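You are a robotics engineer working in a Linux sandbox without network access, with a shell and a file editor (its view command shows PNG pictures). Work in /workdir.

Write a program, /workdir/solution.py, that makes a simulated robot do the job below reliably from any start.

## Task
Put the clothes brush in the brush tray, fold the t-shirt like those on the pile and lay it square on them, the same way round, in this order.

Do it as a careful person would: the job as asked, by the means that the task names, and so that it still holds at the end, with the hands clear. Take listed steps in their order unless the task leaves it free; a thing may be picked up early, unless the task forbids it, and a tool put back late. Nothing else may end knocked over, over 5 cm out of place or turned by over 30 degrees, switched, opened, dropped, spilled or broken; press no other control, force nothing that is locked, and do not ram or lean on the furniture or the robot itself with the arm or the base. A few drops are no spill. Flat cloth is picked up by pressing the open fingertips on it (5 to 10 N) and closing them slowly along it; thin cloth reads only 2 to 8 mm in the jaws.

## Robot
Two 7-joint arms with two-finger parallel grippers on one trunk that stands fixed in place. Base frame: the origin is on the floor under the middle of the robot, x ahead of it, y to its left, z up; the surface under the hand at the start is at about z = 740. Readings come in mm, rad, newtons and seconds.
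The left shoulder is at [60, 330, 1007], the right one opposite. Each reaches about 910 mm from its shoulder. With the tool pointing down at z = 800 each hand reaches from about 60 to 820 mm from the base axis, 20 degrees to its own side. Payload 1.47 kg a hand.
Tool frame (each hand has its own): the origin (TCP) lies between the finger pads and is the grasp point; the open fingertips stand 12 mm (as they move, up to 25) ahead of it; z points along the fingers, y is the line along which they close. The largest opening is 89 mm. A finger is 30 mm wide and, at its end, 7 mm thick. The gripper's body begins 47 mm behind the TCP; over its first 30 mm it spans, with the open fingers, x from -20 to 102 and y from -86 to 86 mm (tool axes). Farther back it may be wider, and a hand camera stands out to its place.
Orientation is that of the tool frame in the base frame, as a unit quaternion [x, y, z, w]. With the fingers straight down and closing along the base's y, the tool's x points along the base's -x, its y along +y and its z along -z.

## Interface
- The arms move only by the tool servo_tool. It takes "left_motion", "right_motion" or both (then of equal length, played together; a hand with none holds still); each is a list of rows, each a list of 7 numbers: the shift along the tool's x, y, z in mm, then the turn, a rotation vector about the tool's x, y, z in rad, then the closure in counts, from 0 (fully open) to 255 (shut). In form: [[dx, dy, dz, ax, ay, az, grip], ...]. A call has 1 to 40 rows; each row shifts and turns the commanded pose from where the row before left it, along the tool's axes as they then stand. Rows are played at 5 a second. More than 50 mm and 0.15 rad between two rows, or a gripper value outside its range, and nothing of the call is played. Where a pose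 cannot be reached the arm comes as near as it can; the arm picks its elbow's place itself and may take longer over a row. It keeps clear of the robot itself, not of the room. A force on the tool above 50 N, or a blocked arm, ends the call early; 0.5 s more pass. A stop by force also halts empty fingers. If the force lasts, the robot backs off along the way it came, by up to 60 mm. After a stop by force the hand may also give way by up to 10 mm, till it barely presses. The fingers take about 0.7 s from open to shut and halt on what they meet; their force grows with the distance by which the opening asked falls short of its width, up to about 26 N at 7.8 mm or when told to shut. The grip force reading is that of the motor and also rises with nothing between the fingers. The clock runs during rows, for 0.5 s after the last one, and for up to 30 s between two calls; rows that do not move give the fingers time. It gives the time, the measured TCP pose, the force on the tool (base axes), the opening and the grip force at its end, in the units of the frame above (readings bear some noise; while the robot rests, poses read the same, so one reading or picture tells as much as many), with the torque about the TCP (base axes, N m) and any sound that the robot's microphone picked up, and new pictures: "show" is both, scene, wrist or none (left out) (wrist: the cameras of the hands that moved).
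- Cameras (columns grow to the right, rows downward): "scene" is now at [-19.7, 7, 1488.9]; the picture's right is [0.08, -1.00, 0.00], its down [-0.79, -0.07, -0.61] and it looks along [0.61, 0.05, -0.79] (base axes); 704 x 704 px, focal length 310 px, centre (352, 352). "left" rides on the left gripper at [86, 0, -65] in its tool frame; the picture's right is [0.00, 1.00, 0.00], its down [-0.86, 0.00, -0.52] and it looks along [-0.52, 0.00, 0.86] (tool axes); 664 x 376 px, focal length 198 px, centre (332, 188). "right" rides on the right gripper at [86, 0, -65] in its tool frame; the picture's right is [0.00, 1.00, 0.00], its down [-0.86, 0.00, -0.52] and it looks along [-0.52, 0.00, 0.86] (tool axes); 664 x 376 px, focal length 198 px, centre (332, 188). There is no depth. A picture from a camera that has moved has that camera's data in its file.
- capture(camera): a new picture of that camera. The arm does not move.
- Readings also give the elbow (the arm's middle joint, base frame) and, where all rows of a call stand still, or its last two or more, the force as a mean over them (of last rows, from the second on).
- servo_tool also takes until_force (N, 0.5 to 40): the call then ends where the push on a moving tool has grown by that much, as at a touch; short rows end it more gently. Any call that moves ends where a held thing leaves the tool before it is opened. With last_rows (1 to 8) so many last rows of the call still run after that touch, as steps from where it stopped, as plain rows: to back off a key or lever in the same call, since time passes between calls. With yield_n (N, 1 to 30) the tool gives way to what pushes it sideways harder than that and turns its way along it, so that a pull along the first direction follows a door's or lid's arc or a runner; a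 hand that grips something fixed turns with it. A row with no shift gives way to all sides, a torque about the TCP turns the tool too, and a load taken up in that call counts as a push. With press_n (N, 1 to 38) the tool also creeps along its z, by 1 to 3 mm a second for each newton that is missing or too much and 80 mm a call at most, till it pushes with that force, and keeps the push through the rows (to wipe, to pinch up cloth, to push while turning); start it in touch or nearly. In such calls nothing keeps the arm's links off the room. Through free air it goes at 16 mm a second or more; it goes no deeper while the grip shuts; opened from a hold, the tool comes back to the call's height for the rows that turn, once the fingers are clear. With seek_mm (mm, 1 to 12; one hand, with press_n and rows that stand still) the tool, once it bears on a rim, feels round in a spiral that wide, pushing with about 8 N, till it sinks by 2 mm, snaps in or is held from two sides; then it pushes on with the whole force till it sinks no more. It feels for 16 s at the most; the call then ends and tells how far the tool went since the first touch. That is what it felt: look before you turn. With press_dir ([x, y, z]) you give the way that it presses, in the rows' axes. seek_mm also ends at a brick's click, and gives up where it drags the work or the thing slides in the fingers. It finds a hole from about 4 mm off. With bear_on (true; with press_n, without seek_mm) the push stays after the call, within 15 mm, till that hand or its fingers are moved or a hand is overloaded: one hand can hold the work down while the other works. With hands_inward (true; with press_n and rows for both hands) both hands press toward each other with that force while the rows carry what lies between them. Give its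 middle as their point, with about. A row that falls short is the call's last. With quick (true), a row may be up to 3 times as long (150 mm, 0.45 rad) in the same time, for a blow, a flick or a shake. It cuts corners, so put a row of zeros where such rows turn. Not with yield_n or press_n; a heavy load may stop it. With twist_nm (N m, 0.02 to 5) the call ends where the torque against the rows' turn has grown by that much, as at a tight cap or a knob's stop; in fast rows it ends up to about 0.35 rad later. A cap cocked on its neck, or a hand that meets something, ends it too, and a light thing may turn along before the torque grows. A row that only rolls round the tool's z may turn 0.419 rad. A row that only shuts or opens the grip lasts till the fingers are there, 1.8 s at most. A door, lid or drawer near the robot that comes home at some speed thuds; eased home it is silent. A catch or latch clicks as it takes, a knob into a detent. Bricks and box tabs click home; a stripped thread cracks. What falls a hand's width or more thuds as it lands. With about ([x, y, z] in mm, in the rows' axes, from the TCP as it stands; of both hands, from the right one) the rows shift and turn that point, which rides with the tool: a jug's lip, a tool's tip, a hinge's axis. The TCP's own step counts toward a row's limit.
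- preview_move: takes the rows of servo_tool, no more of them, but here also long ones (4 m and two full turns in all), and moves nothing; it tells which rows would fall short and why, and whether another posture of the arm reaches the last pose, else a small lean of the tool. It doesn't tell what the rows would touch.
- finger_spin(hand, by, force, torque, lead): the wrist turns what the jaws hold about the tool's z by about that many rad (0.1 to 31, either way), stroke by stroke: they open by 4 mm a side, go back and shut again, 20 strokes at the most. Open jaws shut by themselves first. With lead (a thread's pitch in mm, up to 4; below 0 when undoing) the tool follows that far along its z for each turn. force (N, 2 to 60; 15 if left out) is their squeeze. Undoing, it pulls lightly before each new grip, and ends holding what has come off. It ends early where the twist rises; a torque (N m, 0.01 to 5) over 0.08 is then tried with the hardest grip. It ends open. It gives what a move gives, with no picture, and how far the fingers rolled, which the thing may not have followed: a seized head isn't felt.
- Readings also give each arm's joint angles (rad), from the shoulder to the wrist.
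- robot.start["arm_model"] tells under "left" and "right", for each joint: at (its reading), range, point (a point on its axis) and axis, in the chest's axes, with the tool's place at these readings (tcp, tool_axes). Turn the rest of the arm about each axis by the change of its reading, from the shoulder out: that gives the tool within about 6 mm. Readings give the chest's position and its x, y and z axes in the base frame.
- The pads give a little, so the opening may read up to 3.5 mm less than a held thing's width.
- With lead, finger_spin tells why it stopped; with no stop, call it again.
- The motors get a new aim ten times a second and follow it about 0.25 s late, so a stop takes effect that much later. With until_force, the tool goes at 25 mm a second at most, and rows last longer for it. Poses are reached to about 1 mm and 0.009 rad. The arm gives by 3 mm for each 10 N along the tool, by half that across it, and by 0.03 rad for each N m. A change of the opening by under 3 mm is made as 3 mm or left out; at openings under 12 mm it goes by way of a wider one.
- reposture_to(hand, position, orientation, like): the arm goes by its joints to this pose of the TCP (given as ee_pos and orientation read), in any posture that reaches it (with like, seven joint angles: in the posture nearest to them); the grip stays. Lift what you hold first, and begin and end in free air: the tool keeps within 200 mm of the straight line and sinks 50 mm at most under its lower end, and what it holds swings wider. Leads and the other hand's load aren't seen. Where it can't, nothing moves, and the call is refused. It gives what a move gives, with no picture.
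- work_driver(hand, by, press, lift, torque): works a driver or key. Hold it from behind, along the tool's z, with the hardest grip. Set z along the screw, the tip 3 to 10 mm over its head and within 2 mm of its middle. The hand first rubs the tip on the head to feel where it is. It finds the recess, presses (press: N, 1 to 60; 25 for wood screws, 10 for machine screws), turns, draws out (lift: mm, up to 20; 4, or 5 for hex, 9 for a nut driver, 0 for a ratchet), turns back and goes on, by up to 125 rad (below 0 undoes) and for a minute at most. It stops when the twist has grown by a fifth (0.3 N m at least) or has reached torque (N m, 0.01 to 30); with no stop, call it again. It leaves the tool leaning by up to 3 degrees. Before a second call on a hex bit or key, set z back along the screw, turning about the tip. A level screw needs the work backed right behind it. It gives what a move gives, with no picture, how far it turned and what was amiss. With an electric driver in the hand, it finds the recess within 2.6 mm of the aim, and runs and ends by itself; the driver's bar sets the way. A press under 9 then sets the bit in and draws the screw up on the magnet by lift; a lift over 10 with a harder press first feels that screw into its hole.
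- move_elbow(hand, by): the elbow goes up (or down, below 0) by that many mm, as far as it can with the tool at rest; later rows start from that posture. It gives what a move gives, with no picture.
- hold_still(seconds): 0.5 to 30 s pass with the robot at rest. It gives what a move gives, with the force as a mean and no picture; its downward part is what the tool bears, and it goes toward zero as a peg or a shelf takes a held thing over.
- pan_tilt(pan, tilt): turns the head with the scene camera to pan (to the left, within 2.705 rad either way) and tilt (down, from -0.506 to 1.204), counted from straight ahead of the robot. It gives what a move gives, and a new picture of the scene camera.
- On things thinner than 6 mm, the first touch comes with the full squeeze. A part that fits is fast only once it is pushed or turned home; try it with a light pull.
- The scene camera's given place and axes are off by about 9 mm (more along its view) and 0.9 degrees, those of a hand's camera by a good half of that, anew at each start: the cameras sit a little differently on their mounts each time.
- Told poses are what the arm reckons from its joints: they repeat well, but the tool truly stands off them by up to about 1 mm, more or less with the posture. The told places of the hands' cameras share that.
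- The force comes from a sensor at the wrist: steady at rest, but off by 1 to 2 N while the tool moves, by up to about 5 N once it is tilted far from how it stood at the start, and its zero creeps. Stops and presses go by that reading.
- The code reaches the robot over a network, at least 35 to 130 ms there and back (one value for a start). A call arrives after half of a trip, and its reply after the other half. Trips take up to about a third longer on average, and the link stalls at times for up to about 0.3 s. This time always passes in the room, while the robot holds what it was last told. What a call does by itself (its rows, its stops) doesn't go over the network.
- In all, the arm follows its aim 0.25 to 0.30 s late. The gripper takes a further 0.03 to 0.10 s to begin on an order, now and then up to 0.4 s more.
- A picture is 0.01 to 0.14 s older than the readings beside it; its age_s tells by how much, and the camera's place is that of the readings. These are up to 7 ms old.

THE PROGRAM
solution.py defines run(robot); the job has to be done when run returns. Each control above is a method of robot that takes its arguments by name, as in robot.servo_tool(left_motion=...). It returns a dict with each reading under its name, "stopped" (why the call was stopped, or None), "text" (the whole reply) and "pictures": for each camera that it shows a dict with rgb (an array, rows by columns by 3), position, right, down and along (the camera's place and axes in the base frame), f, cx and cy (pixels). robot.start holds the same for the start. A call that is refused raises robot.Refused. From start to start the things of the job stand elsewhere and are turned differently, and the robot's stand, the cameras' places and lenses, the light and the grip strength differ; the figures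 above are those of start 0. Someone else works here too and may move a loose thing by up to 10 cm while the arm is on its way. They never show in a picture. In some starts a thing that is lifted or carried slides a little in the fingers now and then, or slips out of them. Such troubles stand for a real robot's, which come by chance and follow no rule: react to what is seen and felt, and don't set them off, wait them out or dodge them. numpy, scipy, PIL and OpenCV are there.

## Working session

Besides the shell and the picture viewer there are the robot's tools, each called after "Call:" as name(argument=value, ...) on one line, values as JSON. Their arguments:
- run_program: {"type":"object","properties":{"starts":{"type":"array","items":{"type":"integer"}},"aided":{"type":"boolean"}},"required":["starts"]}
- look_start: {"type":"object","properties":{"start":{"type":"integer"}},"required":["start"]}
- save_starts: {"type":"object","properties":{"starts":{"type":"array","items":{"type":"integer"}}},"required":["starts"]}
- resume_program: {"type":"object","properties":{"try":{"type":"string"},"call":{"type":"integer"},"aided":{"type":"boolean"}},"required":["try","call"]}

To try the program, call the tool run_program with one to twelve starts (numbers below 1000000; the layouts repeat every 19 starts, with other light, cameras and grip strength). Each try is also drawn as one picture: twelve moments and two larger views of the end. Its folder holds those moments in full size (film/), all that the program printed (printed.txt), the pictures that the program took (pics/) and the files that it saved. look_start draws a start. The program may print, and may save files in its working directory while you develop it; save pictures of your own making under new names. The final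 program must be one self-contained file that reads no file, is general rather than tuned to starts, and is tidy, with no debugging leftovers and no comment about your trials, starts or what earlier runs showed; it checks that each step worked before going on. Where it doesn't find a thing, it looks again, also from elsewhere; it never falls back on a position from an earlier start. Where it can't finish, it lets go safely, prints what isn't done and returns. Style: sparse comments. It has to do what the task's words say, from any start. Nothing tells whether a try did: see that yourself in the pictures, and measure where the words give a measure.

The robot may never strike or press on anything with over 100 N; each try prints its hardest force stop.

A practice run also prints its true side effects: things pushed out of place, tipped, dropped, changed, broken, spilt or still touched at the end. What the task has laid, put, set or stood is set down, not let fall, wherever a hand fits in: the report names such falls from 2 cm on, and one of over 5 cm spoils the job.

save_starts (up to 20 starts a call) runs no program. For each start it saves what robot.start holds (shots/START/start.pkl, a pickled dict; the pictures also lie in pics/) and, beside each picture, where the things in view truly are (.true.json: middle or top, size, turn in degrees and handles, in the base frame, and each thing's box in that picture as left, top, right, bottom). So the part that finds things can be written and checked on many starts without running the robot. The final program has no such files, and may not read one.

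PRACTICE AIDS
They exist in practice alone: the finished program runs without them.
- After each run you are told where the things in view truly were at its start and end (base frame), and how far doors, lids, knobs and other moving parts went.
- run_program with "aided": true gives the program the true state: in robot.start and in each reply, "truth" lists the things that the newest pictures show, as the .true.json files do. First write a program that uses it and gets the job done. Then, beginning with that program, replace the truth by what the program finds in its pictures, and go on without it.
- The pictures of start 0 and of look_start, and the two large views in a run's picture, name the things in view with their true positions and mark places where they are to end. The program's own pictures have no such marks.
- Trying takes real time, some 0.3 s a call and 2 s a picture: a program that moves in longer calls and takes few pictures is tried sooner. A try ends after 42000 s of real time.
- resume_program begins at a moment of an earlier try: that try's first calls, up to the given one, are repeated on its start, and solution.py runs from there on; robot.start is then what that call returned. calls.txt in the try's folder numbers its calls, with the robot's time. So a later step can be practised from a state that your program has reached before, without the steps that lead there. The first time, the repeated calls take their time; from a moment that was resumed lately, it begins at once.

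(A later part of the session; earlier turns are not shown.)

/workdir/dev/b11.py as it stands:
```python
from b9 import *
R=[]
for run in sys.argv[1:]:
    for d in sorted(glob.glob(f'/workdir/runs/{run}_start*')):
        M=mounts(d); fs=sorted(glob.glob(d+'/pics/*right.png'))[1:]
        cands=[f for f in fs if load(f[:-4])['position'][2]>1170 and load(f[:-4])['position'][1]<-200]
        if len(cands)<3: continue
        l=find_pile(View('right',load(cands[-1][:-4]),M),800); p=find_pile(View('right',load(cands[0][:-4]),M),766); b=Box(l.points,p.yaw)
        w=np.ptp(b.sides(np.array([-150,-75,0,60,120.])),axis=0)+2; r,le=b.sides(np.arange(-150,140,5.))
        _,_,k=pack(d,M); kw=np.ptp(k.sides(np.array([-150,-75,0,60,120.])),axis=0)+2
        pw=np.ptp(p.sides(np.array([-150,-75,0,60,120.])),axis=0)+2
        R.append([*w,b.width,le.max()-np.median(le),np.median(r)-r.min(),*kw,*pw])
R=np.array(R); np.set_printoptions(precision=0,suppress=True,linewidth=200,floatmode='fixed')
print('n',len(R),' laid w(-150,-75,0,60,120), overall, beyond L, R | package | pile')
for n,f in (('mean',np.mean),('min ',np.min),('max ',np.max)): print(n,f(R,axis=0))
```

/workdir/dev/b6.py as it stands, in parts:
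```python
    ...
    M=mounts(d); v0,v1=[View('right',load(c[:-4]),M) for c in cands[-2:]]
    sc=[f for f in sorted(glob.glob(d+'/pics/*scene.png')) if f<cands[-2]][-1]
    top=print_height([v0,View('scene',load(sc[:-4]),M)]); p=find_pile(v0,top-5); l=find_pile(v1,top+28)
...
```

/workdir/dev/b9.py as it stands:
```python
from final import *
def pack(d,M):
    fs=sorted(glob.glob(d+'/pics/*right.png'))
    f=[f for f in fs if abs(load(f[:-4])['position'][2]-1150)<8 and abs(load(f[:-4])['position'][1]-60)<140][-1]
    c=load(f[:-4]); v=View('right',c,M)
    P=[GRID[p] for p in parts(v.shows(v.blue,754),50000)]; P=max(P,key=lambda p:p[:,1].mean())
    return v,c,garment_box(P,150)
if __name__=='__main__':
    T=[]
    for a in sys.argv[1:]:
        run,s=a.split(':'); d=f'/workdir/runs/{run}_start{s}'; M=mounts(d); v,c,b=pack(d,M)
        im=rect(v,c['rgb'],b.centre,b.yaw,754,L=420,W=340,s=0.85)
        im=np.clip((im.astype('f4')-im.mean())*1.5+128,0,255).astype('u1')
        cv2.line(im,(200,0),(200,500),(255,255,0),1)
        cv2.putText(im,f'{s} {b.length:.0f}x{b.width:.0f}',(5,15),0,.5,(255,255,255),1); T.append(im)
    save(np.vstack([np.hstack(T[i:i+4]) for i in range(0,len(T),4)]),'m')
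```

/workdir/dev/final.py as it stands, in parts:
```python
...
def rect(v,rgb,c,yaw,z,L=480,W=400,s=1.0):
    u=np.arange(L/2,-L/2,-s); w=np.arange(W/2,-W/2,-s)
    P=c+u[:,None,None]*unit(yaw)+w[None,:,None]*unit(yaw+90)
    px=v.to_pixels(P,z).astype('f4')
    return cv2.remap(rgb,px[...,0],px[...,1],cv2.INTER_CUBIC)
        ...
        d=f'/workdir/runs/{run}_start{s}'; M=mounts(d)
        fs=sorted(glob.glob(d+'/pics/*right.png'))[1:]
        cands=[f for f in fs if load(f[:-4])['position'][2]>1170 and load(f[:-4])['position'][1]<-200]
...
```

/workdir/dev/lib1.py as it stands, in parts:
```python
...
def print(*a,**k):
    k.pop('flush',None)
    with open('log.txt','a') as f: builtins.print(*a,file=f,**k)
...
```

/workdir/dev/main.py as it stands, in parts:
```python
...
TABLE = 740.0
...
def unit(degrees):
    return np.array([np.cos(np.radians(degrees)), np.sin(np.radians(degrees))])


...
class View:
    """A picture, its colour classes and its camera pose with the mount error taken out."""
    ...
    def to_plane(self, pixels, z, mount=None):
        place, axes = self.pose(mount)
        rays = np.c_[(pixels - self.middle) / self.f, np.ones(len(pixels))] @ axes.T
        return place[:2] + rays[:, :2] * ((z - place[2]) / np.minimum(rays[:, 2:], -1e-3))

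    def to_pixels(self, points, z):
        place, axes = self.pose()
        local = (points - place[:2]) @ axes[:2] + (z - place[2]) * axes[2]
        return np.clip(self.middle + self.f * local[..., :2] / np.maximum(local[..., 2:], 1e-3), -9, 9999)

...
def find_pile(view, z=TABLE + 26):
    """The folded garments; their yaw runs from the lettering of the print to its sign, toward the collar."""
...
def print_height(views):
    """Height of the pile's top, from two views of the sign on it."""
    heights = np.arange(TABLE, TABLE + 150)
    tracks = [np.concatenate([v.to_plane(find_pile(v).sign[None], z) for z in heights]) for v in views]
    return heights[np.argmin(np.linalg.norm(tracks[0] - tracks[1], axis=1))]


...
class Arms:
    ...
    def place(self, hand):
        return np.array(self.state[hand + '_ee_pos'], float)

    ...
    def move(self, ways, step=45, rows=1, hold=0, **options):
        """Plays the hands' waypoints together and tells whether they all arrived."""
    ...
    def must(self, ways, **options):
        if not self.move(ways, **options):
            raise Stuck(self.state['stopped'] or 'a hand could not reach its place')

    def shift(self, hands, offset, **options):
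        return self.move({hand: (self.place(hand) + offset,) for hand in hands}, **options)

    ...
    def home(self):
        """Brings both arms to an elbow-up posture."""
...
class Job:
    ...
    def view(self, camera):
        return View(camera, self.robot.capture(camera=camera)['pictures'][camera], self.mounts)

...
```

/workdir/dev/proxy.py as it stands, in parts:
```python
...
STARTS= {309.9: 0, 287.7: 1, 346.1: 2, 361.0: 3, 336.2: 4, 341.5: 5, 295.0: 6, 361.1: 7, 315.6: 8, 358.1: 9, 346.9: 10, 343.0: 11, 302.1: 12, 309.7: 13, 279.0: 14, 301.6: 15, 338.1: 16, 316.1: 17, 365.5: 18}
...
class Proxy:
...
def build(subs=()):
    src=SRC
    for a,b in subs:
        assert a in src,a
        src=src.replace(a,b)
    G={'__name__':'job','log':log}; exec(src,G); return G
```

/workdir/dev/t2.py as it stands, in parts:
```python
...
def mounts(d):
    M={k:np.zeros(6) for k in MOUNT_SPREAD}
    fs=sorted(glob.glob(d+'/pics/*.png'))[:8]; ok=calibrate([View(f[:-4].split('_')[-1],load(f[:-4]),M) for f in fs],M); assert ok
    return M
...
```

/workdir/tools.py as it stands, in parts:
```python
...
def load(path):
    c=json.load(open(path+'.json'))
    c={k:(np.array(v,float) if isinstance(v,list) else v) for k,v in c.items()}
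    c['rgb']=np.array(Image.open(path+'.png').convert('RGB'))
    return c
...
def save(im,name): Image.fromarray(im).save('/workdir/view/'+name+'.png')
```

```bash
cd /workdir; cat > dev/b13.py <<'E'
import sys,cv2,numpy as np
run=sys.argv[1]; T=[]
for s in sys.argv[2:]:
    im=cv2.imread(f'/workdir/runs/{run}_start{s}/film.png')[615:900,640:1040]
    im=cv2.resize(im,None,fx=1.25,fy=1.25,interpolation=cv2.INTER_CUBIC)
    cv2.putText(im,s,(5,345),0,.8,(255,255,255),2); T.append(im)
while len(T)%3: T.append(T[0]*0)
cv2.imwrite('/workdir/view/m.png',np.vstack([np.hstack(T[i:i+3]) for i in range(0,len(T),3)]))
E
python dev/b13.py 023 236 237 238 239 240 241 242 243 244 245 246 247; cd dev; python b11.py 023
```

```text
n 12  laid w(-150,-75,0,60,120), overall, beyond L, R | package | pile
mean [267. 270. 276. 278. 271. 284.   5.   5. 274. 276. 275. 274. 274. 281. 273. 278. 283. 285.]
min  [260. 264. 270. 266. 260. 276.   2.   1. 266. 269. 270. 267. 266. 280. 272. 276. 282. 284.]
max  [274. 276. 284. 292. 280. 294.  12.   9. 285. 285. 283. 283. 284. 284. 276. 280. 288. 288.]
```

View /workdir/view/m.png

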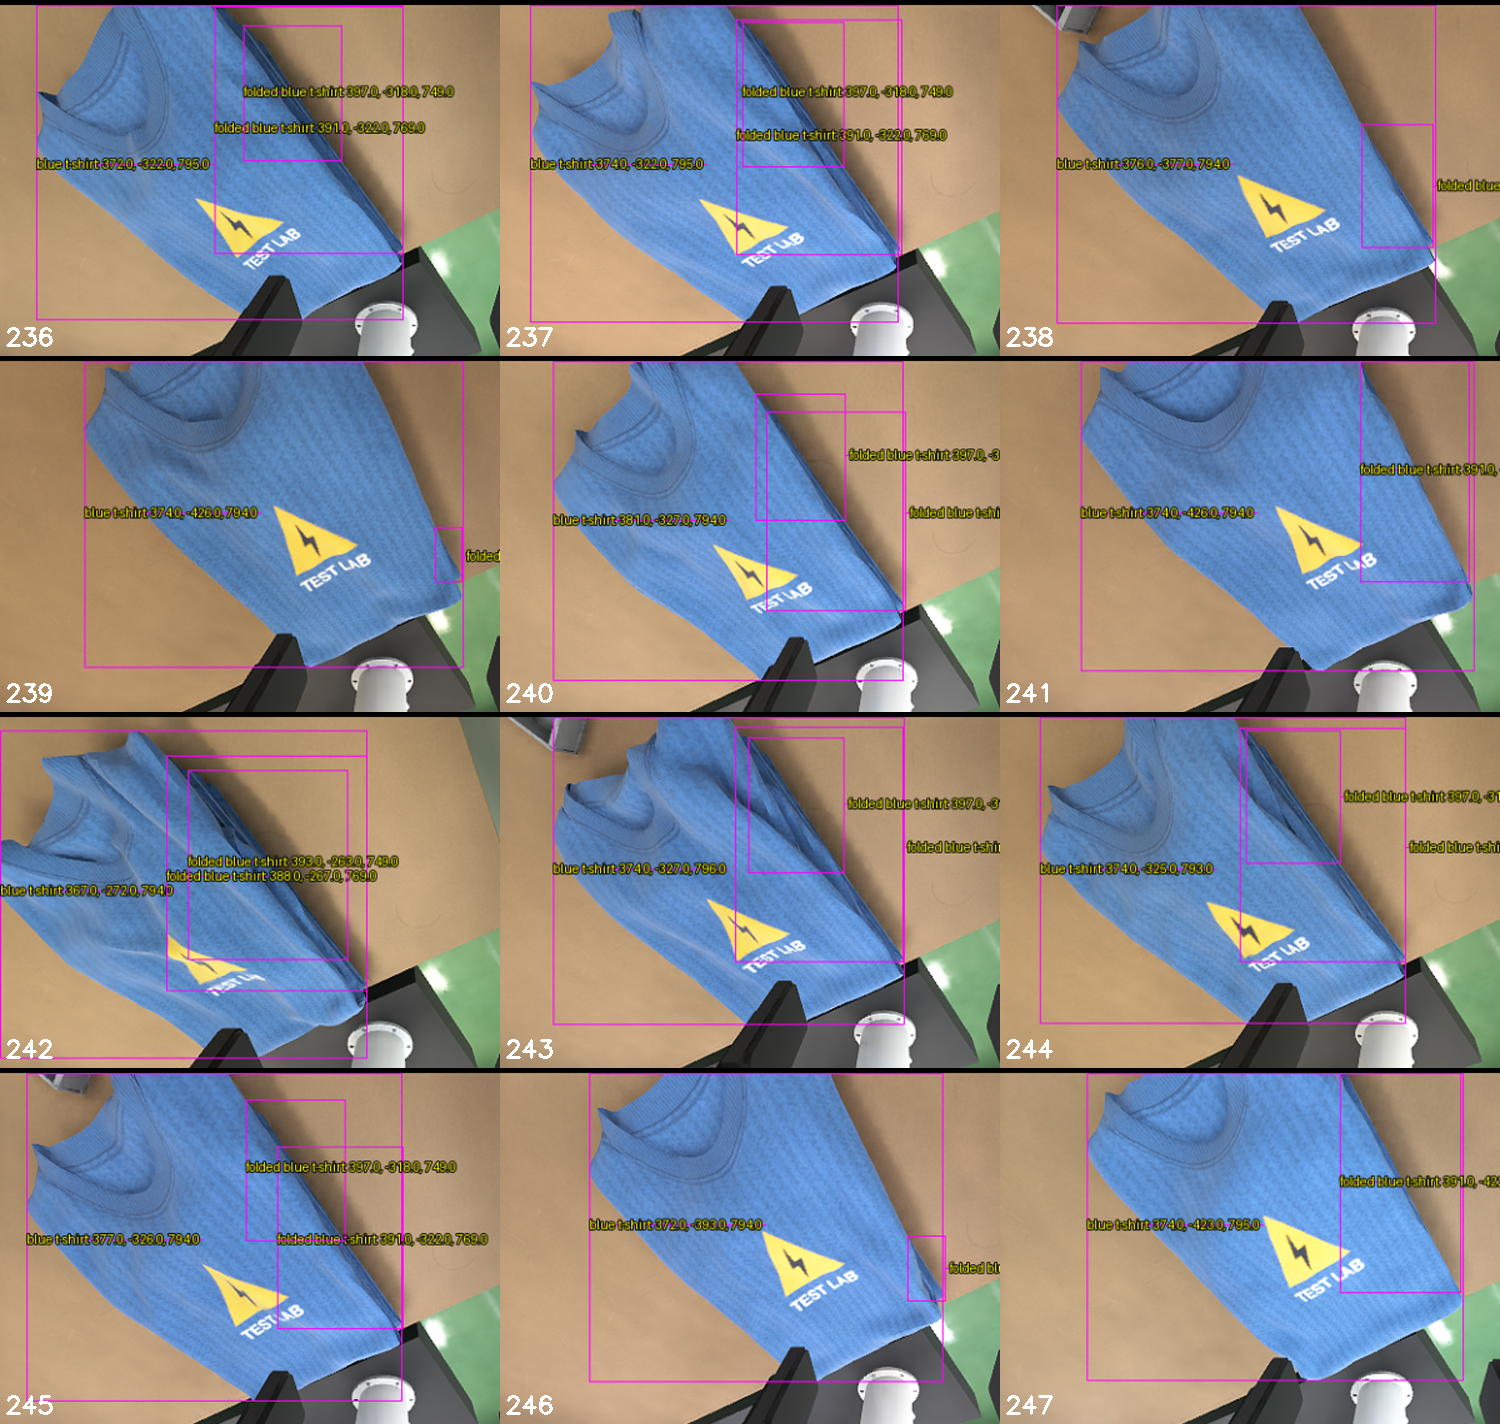

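```bash
cd /workdir; ls dev | tr '\n' ' '; echo; ls runs | sed 's/_start.*//;s/_from.*//' | sort | uniq -c | tr '\n' ' '; echo; ls runs | grep -v '^02[0-3]_start\|^019_start' | tr '\n' ' '; echo; tail -32 runs/023_start243/calls.txt | awk '{printf "%s:%s%s ", $1, $2, ($4=="capture"?"c":($4=="reposture_to"?"R":""))}'; echo; tail -32 runs/023_start242/calls.txt | awk '{printf "%s:%s%s ", $1, $2, ($4=="capture"?"c":($4=="reposture_to"?"R":""))}'; echo; cat dev/t2.py | head -40; cd dev; python b9.py 023:240 023:242 023:243 023:246
```

```text
b1.py b10.py b11.py b12.py b13.py b2.py b3.out b3.py b4.py b5.py b6.py b7.py b8.py b9.py colours.py cuffv.py d1.py e1.py e2.py e3.py e4.py e5.py e6.py e7.py f1.py f2.py f3.py f4.py f5.py f6.py final.py g1.py g2.py hang.py hangv.py hem.py inter.py kin.py lib.py lib1.py lib2.py m008.pkl m009.pkl main.py main012.py main013.py main014.py main016.py main018.py main019.py main021.py main023.py mk.py proxy.py pw.py scenes.py sheet.py sidev.py stage.py t2.py t3.py t4.py t5.py t6.py t7.py t8.py takev.py tcal.py tfind.py tk.py tops.py trayv.py tw.py tz.py v.py 
      1 002       1 003       2 004      12 005       5 006      12 007      12 008      12 009      12 010      12 012      12 013      12 014      12 016      12 018      12 019       6 020      12 021      12 022      12 023 
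002_start0 003_start0 004_start0 004_start14 005_start0 005_start1 005_start10 005_start11 005_start13 005_start15 005_start18 005_start2 005_start3 005_start4 005_start7 005_start8 006_start0 006_start1 006_start2 006_start3 006_start4 007_start0 007_start1 007_start10 007_start11 007_start13 007_start15 007_start18 007_start2 007_start3 007_start4 007_start7 007_start8 008_start0 008_start1 008_start12 008_start14 008_start18 008_start2 008_start3 008_start4 008_start5 008_start6 008_start7 008_start9 009_start0 009_start1 009_start12 009_start14 009_start18 009_start2 009_start3 009_start4 009_start5 009_start6 009_start7 009_start9 010_start0 010_start1 010_start10 010_start14 010_start18 010_start2 010_start3 010_start4 010_start5 010_start6 010_start7 010_start8 012_start0 012_start1 012_start10 012_start14 012_start16 012_start2 012_start3 012_start4 012_start5 012_start6 012_start7 012_start8 013_start0 013_start1 013_start11 013_start13 013_start14 013_start16 013_start2 013_start3 013_start4 013_start6 013_start7 013_start9 014_start0 014_start1 014_start13 014_start14 014_start16 014_start17 014_start2 014_start3 014_start4 014_start6 014_start7 014_start9 016_start100 016_start101 016_start102 016_start103 016_start104 016_start105 016_start106 016_start107 016_start108 016_start109 016_start110 016_start111 018_start112 018_start113 018_start114 018_start115 018_start116 018_start117 018_start118 018_start119 018_start120 018_start121 018_start124 018_start128 
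150:260.7c 151:263.6 152:263.6c 153:295.2R 154:299.1R 155:301.6 156:301.6c 157:305.4 158:305.4c 159:310.2 160:311.8 161:313.2 162:313.3c 163:313.4c 164:315.1 165:317.5 166:321.5 167:327.5 168:331.0 169:333.4 170:334.4 171:336.8 172:340.2 173:341.9R 174:343.7R 175:347.3 176:347.4c 177:350.7 178:351.6 179:351.7c 180:352.6 181:352.7c 
118:223.8c 119:227.3 120:227.4c 121:259.1R 122:263.8R 123:265.6 124:265.7c 125:269.8 126:269.9c 127:274.4 128:275.9 129:277.3 130:277.4c 131:277.6c 132:279.0 133:281.5 134:285.3 135:291.3 136:294.9 137:297.4 138:298.4 139:300.1 140:303.3 141:304.3R 142:306.4R 143:309.8 144:309.9c 145:312.7 146:313.5 147:313.6c 148:314.6 149:314.7c 
import sys,glob
sys.path.insert(0,'/workdir'); sys.path.insert(0,'/workdir/dev')
from tools import load,save
from main import *
def mounts(d):
    M={k:np.zeros(6) for k in MOUNT_SPREAD}
    fs=sorted(glob.glob(d+'/pics/*.png'))[:8]; ok=calibrate([View(f[:-4].split('_')[-1],load(f[:-4]),M) for f in fs],M); assert ok
    return M
def classes(v):
    im=np.zeros(v.blue.shape+(3,),'u1'); im[v.blue]=(0,0,255); im[v.wood]=(120,70,20); im[v.yellow]=(255,255,0); im[v.grey]=128; return im
if __name__=='__main__':
    d='/workdir/runs/010_start2'; M=mounts(d); ims=[]
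    fs=sorted(glob.glob(d+'/pics/*.png')); fs=[[f for f in fs if 'scene' in f][-1]]+[f for f in fs if 'right' in f][-4:-2]
    for f in fs:
        c=load(f[:-4]); v=View(f[:-4].split('_')[-1],c,M)
        print([(b.centre.round(),round(b.length),round(b.width),round(b.fill,2)) for b in v.footprints(v.grey|v.yellow,740,764)])
        ims.append(np.vstack([x[150:526,20:684] if 'scene' in f else x for x in(c['rgb'],classes(v))]))
    save(np.hstack(ims),'m')
```

View /workdir/view/m.png

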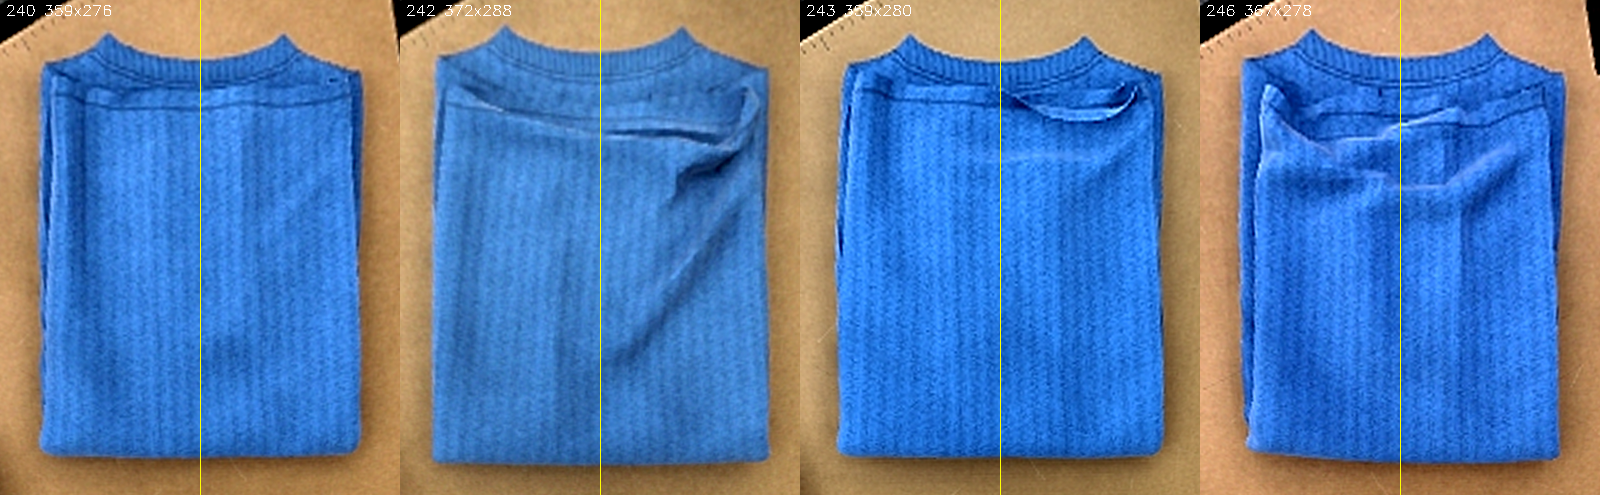

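```bash
cd /workdir/dev; for f in mk.py hang.py hangv.py stage.py; do echo "=== $f"; cat $f; done; ls ../runs | tail -3; ls -la /workdir | head -30; cat ../tools.py | head -50
```

```text
=== mk.py
import sys
src=open('/workdir/dev/main.py').read(); assert "'''" not in src
open('/workdir/solution.py','w').write("SRC=r'''"+src+"'''\n"+open('/workdir/dev/proxy.py').read()+open('/workdir/dev/'+sys.argv[1]).read())
=== hang.py
import sys,re,glob,ast
import numpy as np
for d in sorted(glob.glob(f'/workdir/runs/{sys.argv[1]}_start*')):
    L=open(d+'/log.txt').read().split('\n#'); H=None; out=[]
    for b in L:
        ws={w[0]:(np.array(eval(w[1])),float(w[2])) for w in re.findall(r'(left|right) p=(\[[^\]]*\]) F=\[[^\]]*\] w=([\d.]+)',b)}
        if len(ws)==2: H=ws
        m=re.search(r"TRUTH (\{'name': 'blue t-shirt.*)",b)
        if m and 'lay_on_pile' in b.split('\n')[0]:
            T=ast.literal_eval(m.group(1)); l,r=H['left'][0][:2],H['right'][0][:2]; mid=(l+r)/2; e=(l-r)/np.linalg.norm(l-r); a=np.array([e[1],-e[0]])
            f=lambda p:'(%4.0f,%4.0f,%4.0f)'%((np.array(p[:2])-mid)@a,(np.array(p[:2])-mid)@e,p[2])
            out.append(f"   z {H['left'][0][2]:.0f} neck {f(T['neck'])} hem {f(T['own_corners'][0])} {f(T['own_corners'][1])} cuffs {f(T['own_corners'][2])} {f(T['own_corners'][3])}")
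    print(d.split('start')[1]); print('\n'.join(out))
=== hangv.py
from inter import *
run=sys.argv[1]; rows=[]
for s in sys.argv[2:]:
    d=f'/workdir/runs/{run}_start{s}'; N=named(d)
    fs=[f for n,f in N if 'lay_on_pile' in n]
    ims=[]
    for f in fs[:5]:
        im=load(f[:-4])['rgb']
        if 'scene' in f:
            k=len(ims); im=im[130:400,250:470] if k==0 else im[150:420,420:640]
            im=cv2.resize(im,None,fx=376/270,fy=376/270,interpolation=cv2.INTER_CUBIC)
        else: im=im[:,130:530]
        ims.append(im)
    im=np.hstack(ims); cv2.putText(im,s,(5,25),0,.8,(255,0,0),2); rows.append(im)
save(np.vstack(rows),'m')
=== stage.py
"""stage.py RUN TAG CAM [n]: pictures taken by CAM at/after the n-th log tag, via calls order"""
import sys,glob,os,re,ast
sys.path.insert(0,'/workdir')
from tools import *
def runs(run): return sorted(sum([glob.glob(f'/workdir/runs/{r}*') for r in run.split(',')],[]),key=lambda d:(d.split('/')[-1][:3],int(d.split('start')[-1].split('_')[0])))
def truths(d): return [ast.literal_eval(l.strip()[6:]) for l in open(d+'/log.txt') if "TRUTH {'name'" in l]
def bright(im): return np.clip(im*(130/max(20,np.median(im[...,2])))**.7,0,255).astype('u1')
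def grid(ims,cols,name):
    while len(ims)%cols: ims.append(ims[0]*0)
    save(np.vstack([np.hstack(ims[i:i+cols]) for i in range(0,len(ims),cols)]),name)
def label(im,t): cv2.putText(im,t,(35,32),0,.55,(255,80,80),2); return im
023_start245
023_start246
023_start247
total 84
drwxr-xr-x   8 agent agent  4096 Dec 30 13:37 .
drwxr-xr-x  22 root  root   4096 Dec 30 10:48 ..
drwxr-xr-x   2 agent agent  4096 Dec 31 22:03 dev
drwxr-xr-x   2 agent agent  4096 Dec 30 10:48 pics
drwxr-xr-x 185 agent agent  4096 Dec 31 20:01 runs
drwxr-xr-x  65 agent agent  4096 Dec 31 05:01 shots
-rw-r--r--   1 agent agent 45209 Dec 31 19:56 solution.py
drwxr-xr-x   3 agent agent  4096 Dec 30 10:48 start0
-rw-r--r--   1 agent agent  1349 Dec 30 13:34 tools.py
drwxr-xr-x   2 agent agent  4096 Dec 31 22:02 view
import numpy as np, cv2, json, pickle
from PIL import Image
def load(path):
    c=json.load(open(path+'.json'))
    c={k:(np.array(v,float) if isinstance(v,list) else v) for k,v in c.items()}
    c['rgb']=np.array(Image.open(path+'.png').convert('RGB'))
    return c
def project(c,P):
    d=np.asarray(P,float)-c['position']
    z=d@c['along']
    return np.stack([c['cx']+c['f']*(d@c['right'])/z,c['cy']+c['f']*(d@c['down'])/z],-1),z
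def top(c,z=742,x=(100,1100),y=(-800,900),s=1.0,grid=True):
    xs=np.arange(x[1],x[0],-s); ys=np.arange(y[1],y[0],-s)
    X,Y=np.meshgrid(xs,ys,indexing='ij')
    uv,d=project(c,np.stack([X,Y,np.full_like(X,z)],-1))
    uv[d<=0]=-10
    im=cv2.remap(c['rgb'],(uv[...,0]-.5).astype('f4'),(uv[...,1]-.5).astype('f4'),cv2.INTER_CUBIC)
    if grid:
        for gx in range(int(np.ceil(x[0]/100))*100,x[1]+1,100):
            for gy in range(int(np.ceil(y[0]/100))*100,y[1]+1,100):
                p=(int((y[1]-gy)/s),int((x[1]-gx)/s))
                cv2.drawMarker(im,p,(255,255,255),cv2.MARKER_CROSS,7,1)
            cv2.putText(im,str(gx),(2,int((x[1]-gx)/s)+4),0,.4,(255,255,0),1)
        for gy in range(int(np.ceil(y[0]/100))*100,y[1]+1,100):
            cv2.putText(im,str(gy),(int((y[1]-gy)/s)-12,12),0,.4,(255,255,0),1)
    return im
def save(im,name): Image.fromarray(im).save('/workdir/view/'+name+'.png')
```

```bash
cd /workdir/dev; cat proxy.py; cat inter.py; ls ../runs/014_start0 ../runs/018_start112 ../runs/013_start0; python hang.py 014 2>&1 | head -50
```

```text
import time,sys,traceback
import numpy as np
STARTS= {309.9: 0, 287.7: 1, 346.1: 2, 361.0: 3, 336.2: 4, 341.5: 5, 295.0: 6, 361.1: 7, 315.6: 8, 358.1: 9, 346.9: 10, 343.0: 11, 302.1: 12, 309.7: 13, 279.0: 14, 301.6: 15, 338.1: 16, 316.1: 17, 365.5: 18}
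def log(*a):
    with open('log.txt','a') as f: print(*a,file=f)
class Proxy:
    def __init__(s,r): s.r=r; s.start=r.start; s.Refused=r.Refused; s.n=0; s.t0=time.time()
    def __getattr__(s,name):
        def call(**k):
            s.n+=1; fr=sys._getframe(1); st=[]
            while fr and len(st)<6:
                if fr.f_code.co_name not in('move','must','run','<module>','<dictcomp>','<listcomp>','carry','shift'): st.append(fr.f_code.co_name)
                fr=fr.f_back
            try: o=getattr(s.r,name)(**k)
            except s.Refused as e: log(s.n,name,'REFUSED',e); raise
            hs=[h for h in('left','right') if h+'_motion' in k or k.get('hand')==h]
            log(f"#{s.n} [{time.time()-s.t0:.0f}s clk {o.get('clock')}] {name} {k.get('camera','')} {'<'.join(st[:3])}",*[f"\n    {h} p={o[h+'_ee_pos']} F={o[h+'_wrist_force']} w={o[h+'_grip_width']} q={np.round(o[h+'_joint angles'],2).tolist()} el={np.round(o[h+'_elbow']).tolist()}" for h in hs])
            extra=[l for l in o['text'].split('\n') if not l.startswith(('left_','right_','clock','chest','head','stops so far')) and 'joints allow' not in l]
            if extra and name!='capture': log('    TEXT',extra)
            for t in o.get('truth',[]):
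                if k.get('camera')=='scene' and ('shirt' in t['name']): log('    TRUTH',{a:b for a,b in t.items() if a!='box'})
            return o
        return call
def build(subs=()):
    src=SRC
    for a,b in subs:
        assert a in src,a
        src=src.replace(a,b)
    G={'__name__':'job','log':log}; exec(src,G); return G
from final import *
import re
def named(d):
    """picture files keyed by the program stage, from the log order"""
    caps=[l for l in open(d+'/log.txt') if ' capture ' in l]
    fs=sorted(glob.glob(d+'/pics/*.png'))[3:]
    assert len(caps)==len(fs),(len(caps),len(fs))
    return list(zip([c.split('capture')[1].strip() for c in caps],fs))
def bright(im): return np.clip((im.astype('f4')-30)*(230/(np.percentile(im[...,2],85)-30)),0,255).astype('u1')
if __name__=='__main__':
    run=sys.argv[1]; cols=[]
    for s in sys.argv[2:]:
        d=f'/workdir/runs/{run}_start{s}'; M=mounts(d); N=named(d)
        sh=[f for n,f in N if n.startswith('scene') and 'shirt' in n.split('<')[2:3]]
        strip,pack=sh[-4],sh[-2]
        above=[f for n,f in N if 'measure_package' in n and n.startswith('right')][-1]
        col=[]
        for f,cam,z,L,yaw in((strip,'scene',745,740,0),(pack,'scene',750,420,0),(above,'right',754,420,150)):
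            c=load(f[:-4]); v=View(cam,c,M); pts=GRID[parts(v.shows(v.blue,z)&(GRID[...,1]>-135),50000)[0]]; b=garment_box(pts,yaw)
            im=bright(rect(v,c['rgb'],b.centre,b.yaw,z,L,340,1.0))
            for x in(170-142,170+142): cv2.line(im,(x,0),(x,L),(255,0,0),1)
            cv2.putText(im,f'{s} {b.length:.0f}x{b.width:.0f}',(5,15),0,.5,(255,255,255),1); col.append(im)
        cols.append(np.vstack(col))
    save(np.hstack(cols),'m')
../runs/013_start0:
calls.txt
film
film.png
log.txt
pics
printed.txt
solution.py

../runs/014_start0:
calls.txt
film
film.png
log.txt
pics
printed.txt
solution.py

../runs/018_start112:
calls.txt
film
film.png
log.txt
pics
printed.txt
solution.py
0
   z 1149 neck (  30, -18, 777) hem (  -1, 111, 828) (  -3, -94, 836) cuffs ( -20,  36, 887) (   6, -26, 872)
   z 1151 neck (  19,  10, 788) hem (  27, 112, 839) (   7, -88, 831) cuffs (  29,  -3, 869) (  33,  -7, 877)
   z 1002 neck ( 159,  -1, 758) hem ( 116, 112, 784) (  96,-113, 791) cuffs (  73, -19, 782) (  96,   9, 780)
   z 837 neck ( 324, -27, 781) hem ( 259, 110, 785) ( 207,-120, 798) cuffs ( 222, -34, 786) ( 237,   0, 794)
1
   z 1144 neck (  28, -26, 779) hem ( -11, 123, 822) (  -5, -96, 826) cuffs (  -8,  24, 880) (   4, -17, 872)
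   z 1150 neck (  29,  -5, 787) hem (  33, 123, 836) (   5,-105, 822) cuffs (  -6,  15, 875) (  14, -13, 878)
   z 1003 neck ( 161, -21, 750) hem ( 120, 123, 785) ( 108,-123, 790) cuffs (  50,  -0, 785) (  78,  -7, 780)
   z 836 neck ( 316, -41, 782) hem ( 262, 115, 784) ( 215,-143, 798) cuffs ( 202, -12, 785) ( 229, -23, 785)
13
   z 1143 neck (  29,  -5, 771) hem ( -17,  99, 827) (   4, -87, 828) cuffs ( -20,  24, 877) (  17,  -8, 866)
   z 1146 neck (  28,   9, 781) hem (  16,  75, 839) (   5, -94, 825) cuffs (  18, -12, 862) (  23,  -7, 877)
   z 1001 neck ( 168,  -9, 753) hem ( 111,  69, 782) ( 122,-112, 788) cuffs (  81, -14, 780) (  87,   0, 780)
   z 834 neck ( 319, -14, 781) hem ( 245,  69, 791) ( 245,-127, 791) cuffs ( 221, -27, 791) ( 231,  -3, 796)
14
   z 1147 neck (  27, -19, 777) hem (  -3, 121, 826) (  -2, -88, 828) cuffs (   2,  23, 882) (  16, -31, 876)
   z 1156 neck (  27,  -1, 782) hem (   7, 128, 835) (  -4, -89, 824) cuffs (  14,   3, 872) (  24,  -2, 873)
   z 1004 neck ( 163, -18, 753) hem ( 102, 125, 784) (  95,-114, 782) cuffs (  56, -10, 783) (  92,  10, 780)
   z 834 neck ( 317, -35, 782) hem ( 260, 132, 786) ( 236,-119, 789) cuffs ( 212, -20, 788) ( 237,  -4, 788)
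16
   z 1148 neck (  14, -20, 788) hem ( -21,  93, 834) ( -10, -68, 840) cuffs (  -0,  23, 890) (  21, -64, 904)
   z 1155 neck (  31,  -1, 791) hem (  17,  74, 843) (  -0, -66, 835) cuffs (  -5,  31, 890) (  29, -42, 896)
   z 1006 neck ( 168, -21, 753) hem ( 103,  79, 781) (  98, -73, 785) cuffs (  51,  22, 793) (  97, -27, 783)
   z 836 neck ( 307, -39, 781) hem ( 241,  74, 784) ( 238,-101, 791) cuffs ( 198,   9, 794) ( 219, -47, 811)
17
   z 1142 neck (   5,  -2, 784) hem ( -28,  73, 833) ( -16, -85, 827) cuffs (   2,  22, 878) (  12, -50, 891)
   z 1148 neck (  30,   9, 787) hem (  25,  64, 843) (  -3, -84, 822) cuffs (   4,  19, 873) (  22, -25, 887)
   z 1001 neck ( 163,  -6, 757) hem ( 106,  59, 786) (  93,-109, 791) cuffs (  61,   9, 783) (  79, -10, 784)
   z 834 neck ( 308, -25, 781) hem ( 246,  51, 786) ( 229,-129, 787) cuffs ( 211,  -6, 785) ( 221, -24, 794)
2
   z 1141 neck (  16,  -9, 778) hem ( -19,  72, 831) (  -7, -77, 832) cuffs (  -9,  55, 905) (   7, -53, 898)
   z 1151 neck (  21,   5, 786) hem (   3,  63, 842) (  -1, -82, 829) cuffs (  -4,  50, 904) (  21, -38, 901)
   z 1002 neck ( 160, -10, 758) hem (  92,  57, 781) ( 102, -84, 791) cuffs (  40,  29, 792) (  88,  -7, 784)
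   z 835 neck ( 312, -28, 781) hem ( 234,  53, 792) ( 231, -95, 790) cuffs ( 182,  24, 788) ( 214, -27, 804)
3
   z 1144 neck (  10,   5, 786) hem ( -30, 102, 832) ( -16, -80, 835) cuffs ( -16,  33, 884) (  -1, -17, 890)
   z 1153 neck (  22,  11, 788) hem (   8,  87, 838) ( -10, -79, 831) cuffs (  -2,   6, 870) (  22,  -0, 887)
   z 1002 neck ( 161,  -3, 760) hem (  99,  92, 786) (  99, -83, 781) cuffs (  51,  -2, 785) (  67,  11, 781)
   z 834 neck ( 306,  -6, 782) hem ( 244,  90, 783) ( 230,-104, 788) cuffs ( 205, -13, 788) ( 218,   1, 795)
4
   z 1141 neck (   9, -14, 785) hem ( -23,  60, 827) ( -13, -63, 832) cuffs (  -8,  56, 896) (  21, -59, 909)
   z 1148 neck (  28,  17, 796) hem (  10,  57, 845) ( -11, -64, 828) cuffs (   1,  45, 893) (  32, -12, 910)
   z 999 neck ( 171,  -8, 759) hem (  88,  47, 781) (  95, -75, 781) cuffs (  59,  30, 785) (  87,   2, 790)
   z 838 neck ( 303, -30, 781) hem ( 236,  36, 793) ( 223,-100, 782) cuffs ( 210,  19, 793) ( 210, -13, 810)
6
   z 1146 neck (  17, -15, 781) hem ( -17, 113, 834) (  -1, -95, 844) cuffs (  -3,  38, 895) (  16, -54, 891)
   z 1153 neck (  22,   4, 789) hem (   8,  98, 843) (   8, -95, 837) cuffs (  -4,  26, 887) (  33, -36, 892)
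   z 1002 neck ( 173, -16, 750) hem ( 101,  85, 782) (  93,-109, 781) cuffs (  62,   1, 783) ( 101,  -6, 781)
   z 836 neck ( 314, -31, 781) hem ( 243,  87, 785) ( 224,-122, 793) cuffs ( 216,  -5, 784) ( 230, -17, 808)
```

```bash
cd /workdir/dev; python - <<'E'
s=open('main.py').read()
a="""    heights = np.arange(TABLE, TABLE + 150)
    tracks = [np.concatenate([v.to_plane(find_pile(v).sign[None], z) for z in heights]) for v in views]
"""
b="""    heights, signs = np.arange(TABLE, TABLE + 150), [find_pile(view).sign[None] for view in views]
    tracks = [np.concatenate([view.to_plane(sign, z) for z in heights]) for view, sign in zip(views, signs)]
"""
assert a in s; open('main.py','w').write(s.replace(a,b))
E
cat > mkr.py <<'E'
"""mkr.py HARNESS RUN STARTS...: harness for resumed tries, with what the earlier calls had measured"""
import sys,os,pickle
from final import *
K={}
for s in sys.argv[3:]:
    d=f'/workdir/runs/{sys.argv[2]}_start{s}'; cache=f'/workdir/dev/cache_{sys.argv[2]}_{s}.pkl'
    if not os.path.exists(cache):
        M=mounts(d); fs=sorted(glob.glob(d+'/pics/*right.png'))[1:]
        cands=[f for f in fs if load(f[:-4])['position'][2]>1170 and load(f[:-4])['position'][1]<-200]
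        f=cands[-2]; above=View('right',load(f[:-4]),M)
        sc=[g for g in sorted(glob.glob(d+'/pics/*scene.png')) if g<f][-1]
        top=print_height([above,View('scene',load(sc[:-4]),M)]); p=find_pile(above,top-5)
        pickle.dump(dict(mounts={k:v.tolist() for k,v in M.items()},top=float(top),centre=p.centre.tolist(),yaw=float(p.yaw),length=float(p.length),width=float(p.width),fill=float(p.fill)),open(cache,'wb'))
    K[int(s)]=pickle.load(open(cache,'rb'))
src=open('/workdir/dev/main.py').read(); assert "'''" not in src
open('/workdir/solution.py','w').write("SRC=r'''"+src+"'''\nKNOWN="+repr(K)+"\n"+open('/workdir/dev/proxy.py').read()+open('/workdir/dev/rbase.py').read()+open('/workdir/dev/'+sys.argv[1]).read())
print({k:(v['top'],np.round(v['centre']).tolist()) for k,v in K.items()})
E
cat > rbase.py <<'E'
import pickle
def setup(robot,start,subs=()):
    G=build(subs); job=G['Job'](Proxy(robot)); k=KNOWN[start]
    job.mounts.update({a:np.array(b) for a,b in k['mounts'].items()}); job.pile_top=k['top']
    c,y=np.array(k['centre']),k['yaw']; u,v=G['unit'](y),G['unit'](y+90)
    p=G['Box'](np.array([c+a*u*(k['length']/2-1)+b*v*(k['width']/2-1) for a in(1,-1) for b in(1,-1)]),y); p.fill=k['fill']; job.pile=p
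    return G,job
def scan(G,job,tag):
    out=[]; job.arms.home()
    for du,dv,z in((20,-20,1180),(110,-35,1040),(20,-35,1040),(-70,-35,1040),(-25,-110,1040),(65,-110,1040),(65,40,1040),(-25,40,1040)):
        axes=G['pointing'](-90,15,-90)
        job.arms.move({'right':(np.r_[job.pile.centre+[du,dv],z]-axes@G['CAMERA_PLACE'],axes,89.)},hold=1)
        out.append(job.robot.capture(camera='right')['pictures']['right'])
    pickle.dump(dict(pics=[dict(p) for p in out],mounts=job.mounts,centre=job.pile.centre,yaw=job.pile.yaw,length=job.pile.length,width=job.pile.width,top=job.pile_top),open(f'scan_{tag}.pkl','wb'))
E
cat > r1.py <<'E'
def run(robot):
    G,job=setup(robot,243); scan(G,job,'a')
E
python mkr.py r1.py 023 243 242 240
```

```text
{243: (772.0, [388.0, -323.0]), 242: (770.0, [383.0, -270.0]), 240: (772.0, [389.0, -323.0])}
```

Call:
resume_program(try="023_start243", call=172, aided=false)

```text
start 243: the program ran to its end; ended at 359 s after 18 calls; force stops 0; side effects: none; picture: runs/024_start243/film.png
truly, at the start (base frame, mm): clothes brush middle [480.0, 621.0, 756.0], turned -11.0 degrees; brush tray top [695.0, -362.0, 744.0], turned -77.0 degrees; blue t-shirt middle [565.0, 170.0, 742.0], its own corners (two of the hem, then the upper outer ends) [[198.0, -79.0, 742.0], [198.0, 419.0, 742.0], [748.0, 532.0, 741.0], [747.0, -192.0, 741.0]], the middle of its top edge [878.0, 170.0, 742.0], 100% lying open; folded blue t-shirt middle [391.0, -322.0, 769.0], turned -89.0 degrees; folded blue t-shirt middle [397.0, -318.0, 749.0], turned -91.0 degrees
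truly, at the end (base frame, mm): clothes brush middle [697.0, -365.0, 760.0], turned -77.0 degrees; brush tray top [695.0, -362.0, 744.0], turned -77.0 degrees; blue t-shirt middle [373.0, -327.0, 794.0], its own corners (two of the hem, then the upper outer ends) [[490.0, -269.0, 792.0], [501.0, -398.0, 788.0], [440.0, -288.0, 792.0], [470.0, -340.0, 803.0]], the middle of its top edge [566.0, -337.0, 781.0], 29% lying open; folded blue t-shirt middle [391.0, -322.0, 769.0], turned -89.0 degrees; folded blue t-shirt middle [397.0, -318.0, 749.0], turned -91.0 degrees; brush tray middle [695.0, -362.0, 752.0], turned -77.0 degrees
```

```bash
ls /workdir/runs | tail -3
```

```text
023_start246
023_start247
024_start243
```

```bash
cd /workdir/dev; ls ../runs/024_start243; head -c 1500 ../runs/024_start243/log.txt | cut -c1-150; grep '^#' ../runs/024_start243/log.txt | tail -2
cat > hm.py <<'E'
"""hm.py scan.pkl ...: top view and height map by plane sweep"""
import sys,pickle
from final import *
L,W=420,340
def heights(K):
    vs=[View('right',p,K['mounts']) for p in K['pics']]
    zs=np.arange(736,850,1.5); C=[]
    hp=[]
    for p in K['pics'][1:]:
        g=np.log(np.asarray(p['rgb'],'f4').mean(2)+20); hp.append(cv2.GaussianBlur(g,(0,0),.7)-cv2.GaussianBlur(g,(0,0),4))
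    ok=[cv2.erode((v.cloth()|v.wood).astype('u1'),np.ones((3,3))).astype('f4') for v in vs[1:]]
    u=np.arange(L/2,-L/2,-1.); w=np.arange(W/2,-W/2,-1.)
    P=K['centre']+u[:,None,None]*unit(K['yaw'])+w[None,:,None]*unit(K['yaw']+90)
    B=lambda x:cv2.GaussianBlur(x,(0,0),4.5)
    for z in zs:
        S=N=0; I=[]
        for v,h,o in zip(vs[1:],hp,ok):
            px=v.to_pixels(P,z).astype('f4'); im=cv2.remap(h,px[...,0],px[...,1],cv2.INTER_LINEAR); m=cv2.remap(o,px[...,0],px[...,1],cv2.INTER_LINEAR)
            im=cv2.GaussianBlur(im,(0,0),.8); I.append((m*im/np.sqrt(B(im*im)+1e-5),m))
        tot=sum(a for a,_ in I); n=sum(m for _,m in I)
        C.append(B(tot*tot-sum(a*a for a,_ in I))/(B(n*n-n)+4))
    C=ndimage.gaussian_filter(np.array(C),(.7,0,0))
    # smooth along rows and columns
    def sgm(c):
        out=np.zeros_like(c); prev=c[:,0]; out[:,0]=prev
        for i in range(1,c.shape[1]):
            m=prev.min(0); pad=np.pad(prev,((1,1),(0,0)),constant_values=9)
            prev=c[:,i]+np.minimum(np.minimum(prev,np.minimum(pad[:-2],pad[2:])+.12),m+2.5)-m; out[:,i]=prev
        return out
    c=-C; T=c.transpose(0,2,1)
    A=sgm(c)+sgm(c[:,::-1])[:,::-1]+(sgm(T)+sgm(T[:,::-1])[:,::-1]).transpose(0,2,1)
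    H=ndimage.median_filter(zs[A.argmin(0)],5)
    im=rect(vs[0],np.asarray(K['pics'][0]['rgb']),K['centre'],K['yaw'],803,L,W)
    cloth=rect(vs[0],vs[0].cloth().astype('u1')*255,K['centre'],K['yaw'],803,L,W)>127
    return H,im,cloth
if __name__=='__main__':
    T=[]
    for f in sys.argv[1:]:
        K=pickle.load(open(f,'rb')); H,im,cloth=heights(K); inner=ndimage.binary_erosion(cloth,iterations=14)
        h=H[inner]-780; name=f.split('/')[-2][-3:]+f.split('scan')[1][:-4]
        print(name,'height over 780: p5 %.0f med %.0f p95 %.0f p99.5 %.0f sd %.1f'%(*np.percentile(h,[5,50,95,99.5]),h.std()))
        col=cv2.applyColorMap(np.clip((H-780)*255/60,0,255).astype('u1'),cv2.COLORMAP_TURBO)[...,::-1].copy(); col[~cloth]=0
        im=np.clip((im.astype('f4')-im.mean())*1.3+128,0,255).astype('u1')
        cv2.rectangle(im,(int(W/2-K['width']/2),int(L/2-K['length']/2)),(int(W/2+K['width']/2),int(L/2+K['length']/2)),(255,0,0),1)
        cv2.putText(im,name,(5,15),0,.5,(255,255,255),1)
        bar=cv2.applyColorMap(np.linspace(0,255,300).astype('u1')[None],cv2.COLORMAP_TURBO)[...,::-1]; col[:8,:300]=bar; col[:12,0:301:50]=255
        T.append(np.vstack([im,col]))
    n=min(6,len(T))
    while len(T)%n: T.append(T[0]*0)
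    save(np.vstack([np.hstack(T[i:i+n]) for i in range(0,len(T),n)]),'m')
E
time python hm.py ../runs/024_start243/scan_a.pkl
```

```text
calls.txt
film
film.png
log.txt
pics
printed.txt
scan_a.pkl
solution.py
#1 [3s clk 343.7] reposture_to  home<scan<_run_code 
    left p=[400.2, 329.6, 999.8] F=[-0.3, 0.0, -0.2] w=29.7 q=[-0.03, -0.47, 0.02, 2.39, 0.01, 1.21, -0.01] el=[-25.0, 326.0, 1292.0]
#2 [6s clk 345.5] reposture_to  home<scan<_run_code 
    right p=[399.6, -329.4, 1000.3] F=[0.5, 0.1, 0.1] w=30.1 q=[0.0, -0.47, -0.0, 2.39, 0.0, 1.22, -0.0] el=[-26.0, -330.0, 1292.0]
#3 [12s clk 348.9] servo_tool  scan<_run_code<_run_module_as_main 
    right p=[409.3, -276.8, 1094.6] F=[-0.1, 0.0, 0.0] w=88.9 q=[-0.32, -0.43, 0.5, 2.05, -0.06, 1.52, 1.72] el=[-9.0, -280.0, 1292.0]
#4 [14s clk None] capture right scan<_run_code<_run_module_as_main
#5 [17s clk 350.6] servo_tool  scan<_run_code<_run_module_as_main 
    right p=[497.3, -290.2, 954.7] F=[-0.3, -0.4, 0.6] w=88.9 q=[-0.38, -0.06, 0.57, 2.14, -0.24, 1.12, 1.88] el=[95.0, -313.0, 1302.0]
#6 [18s clk None] capture right scan<_run_code<_run_module_as_main
#7 [20s clk 351.9] servo_tool  scan<_run_code<_run_module_as_main 
    right p=[407.5, -291.5, 954.7] F=[-0.1, -0.1, 0.5] w=88.9 q=[-0.31, -0.4, 0.52, 2.44, -0.07, 1.11, 1.78] el=[-2.0, -283.0, 1294.0]
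#8 [21s clk None] capture right scan<_run_code<_run_module_as_main
#9 [24s clk 353.3] servo_tool  scan<_run_code<_run_module_as_main 
    right p=[318.2, -291.9, 954.6] F=[0.1, -0.1, 0.5] w=88.9 q=[-0.17, -0.76, 0.45, 2.67, 0.05, 1.22, 1.72] el=[-101.0, -279.0, 1252.0]
#10 [25s clk None] capture right scan<_run_code<_run_module_as_main
#11 [27s clk 354.6] servo_tool  scan<_run_code<_r
#17 [38s clk 359.2] servo_tool  scan<_run_code<_run_module_as_main 
#18 [39s clk None] capture right scan<_run_code<_run_module_as_main
243_a height over 780: p5 6 med 25 p95 40 p99.5 43 sd 10.6
real	0m6.306s
user	0m5.650s
sys	0m1.269s
```

View /workdir/view/m.png

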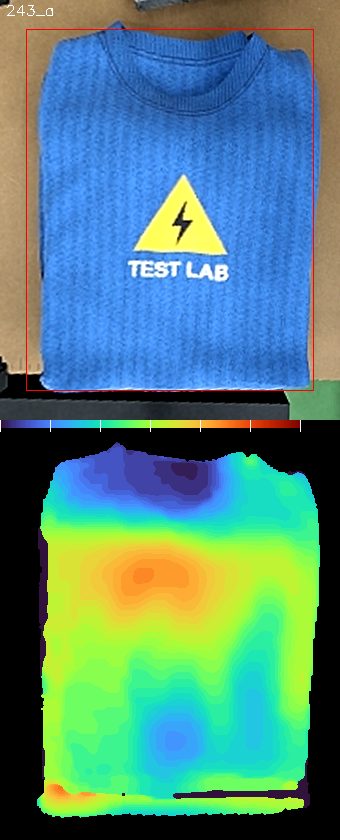

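```bash
cd /workdir/dev; cat > r2.py <<'E'
def look(G,job,tag):
    axes=G['pointing'](-90,15,-90)
    job.arms.move({'right':(np.r_[job.pile.centre+[0,-20],1180]-axes@G['CAMERA_PLACE'],axes,89.)},hold=1)
    p=job.robot.capture(camera='right')['pictures']['right']
    pickle.dump(dict(pics=[dict(p)],mounts=job.mounts,centre=job.pile.centre,yaw=job.pile.yaw,length=job.pile.length,width=job.pile.width,top=job.pile_top),open(f'top_{tag}.pkl','wb'))
def drag(G,job,u,v,d,force,op=50):
    arms,p=job.arms,job.pile; axes=G['pointing'](p.yaw-90)
    at=lambda v,z:(G['tcp_for']([*p.at(u,v),z],axes,op),axes,op)
    arms.must({'right':[at(v,job.pile_top+90),at(v,job.pile_top+35)]})
    arms.move({'right':(None,)},rows=5,press_n=force)
    arms.move({'right':(arms.place('right')+np.r_[d*p.left,0],)},rows=4,hold=1,press_n=force)
    arms.shift(['right'],[0,0,60])
def run(robot):
    G,job=setup(robot,243); job.arms.home(); look(G,job,'a')
    drag(G,job,120,85,15,2); look(G,job,'b')
    drag(G,job,120,85,15,4); look(G,job,'c')
    drag(G,job,120,-95,-15,1.2); look(G,job,'d')
E
cat > tv.py <<'E'
import sys,pickle
from final import *
T=[]
for f in sys.argv[1:]:
    K=pickle.load(open(f,'rb')); v=View('right',K['pics'][0],K['mounts'])
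    im=rect(v,np.asarray(K['pics'][0]['rgb']),K['centre'],K['yaw'],800,420,340,.85)
    im=np.clip((im.astype('f4')-im.mean())*1.4+128,0,255).astype('u1'); h,w=im.shape[:2]
    cv2.rectangle(im,(int(w/2-K['width']/1.7),int(h/2-K['length']/1.7)),(int(w/2+K['width']/1.7),int(h/2+K['length']/1.7)),(255,0,0),1); cv2.line(im,(w//2,0),(w//2,h),(255,255,0),1)
    cv2.putText(im,f.split('/')[-2].replace('start','')+f.split('/')[-1][3:-4],(5,15),0,.5,(255,255,255),1); T.append(im)
n=min(4,len(T))
while len(T)%n: T.append(T[0]*0)
save(np.vstack([np.hstack(T[i:i+n]) for i in range(0,len(T),n)]),'m')
E
python mkr.py r2.py 023 243 242 240
```

```text
{243: (772.0, [388.0, -323.0]), 242: (770.0, [383.0, -270.0]), 240: (772.0, [389.0, -323.0])}
```

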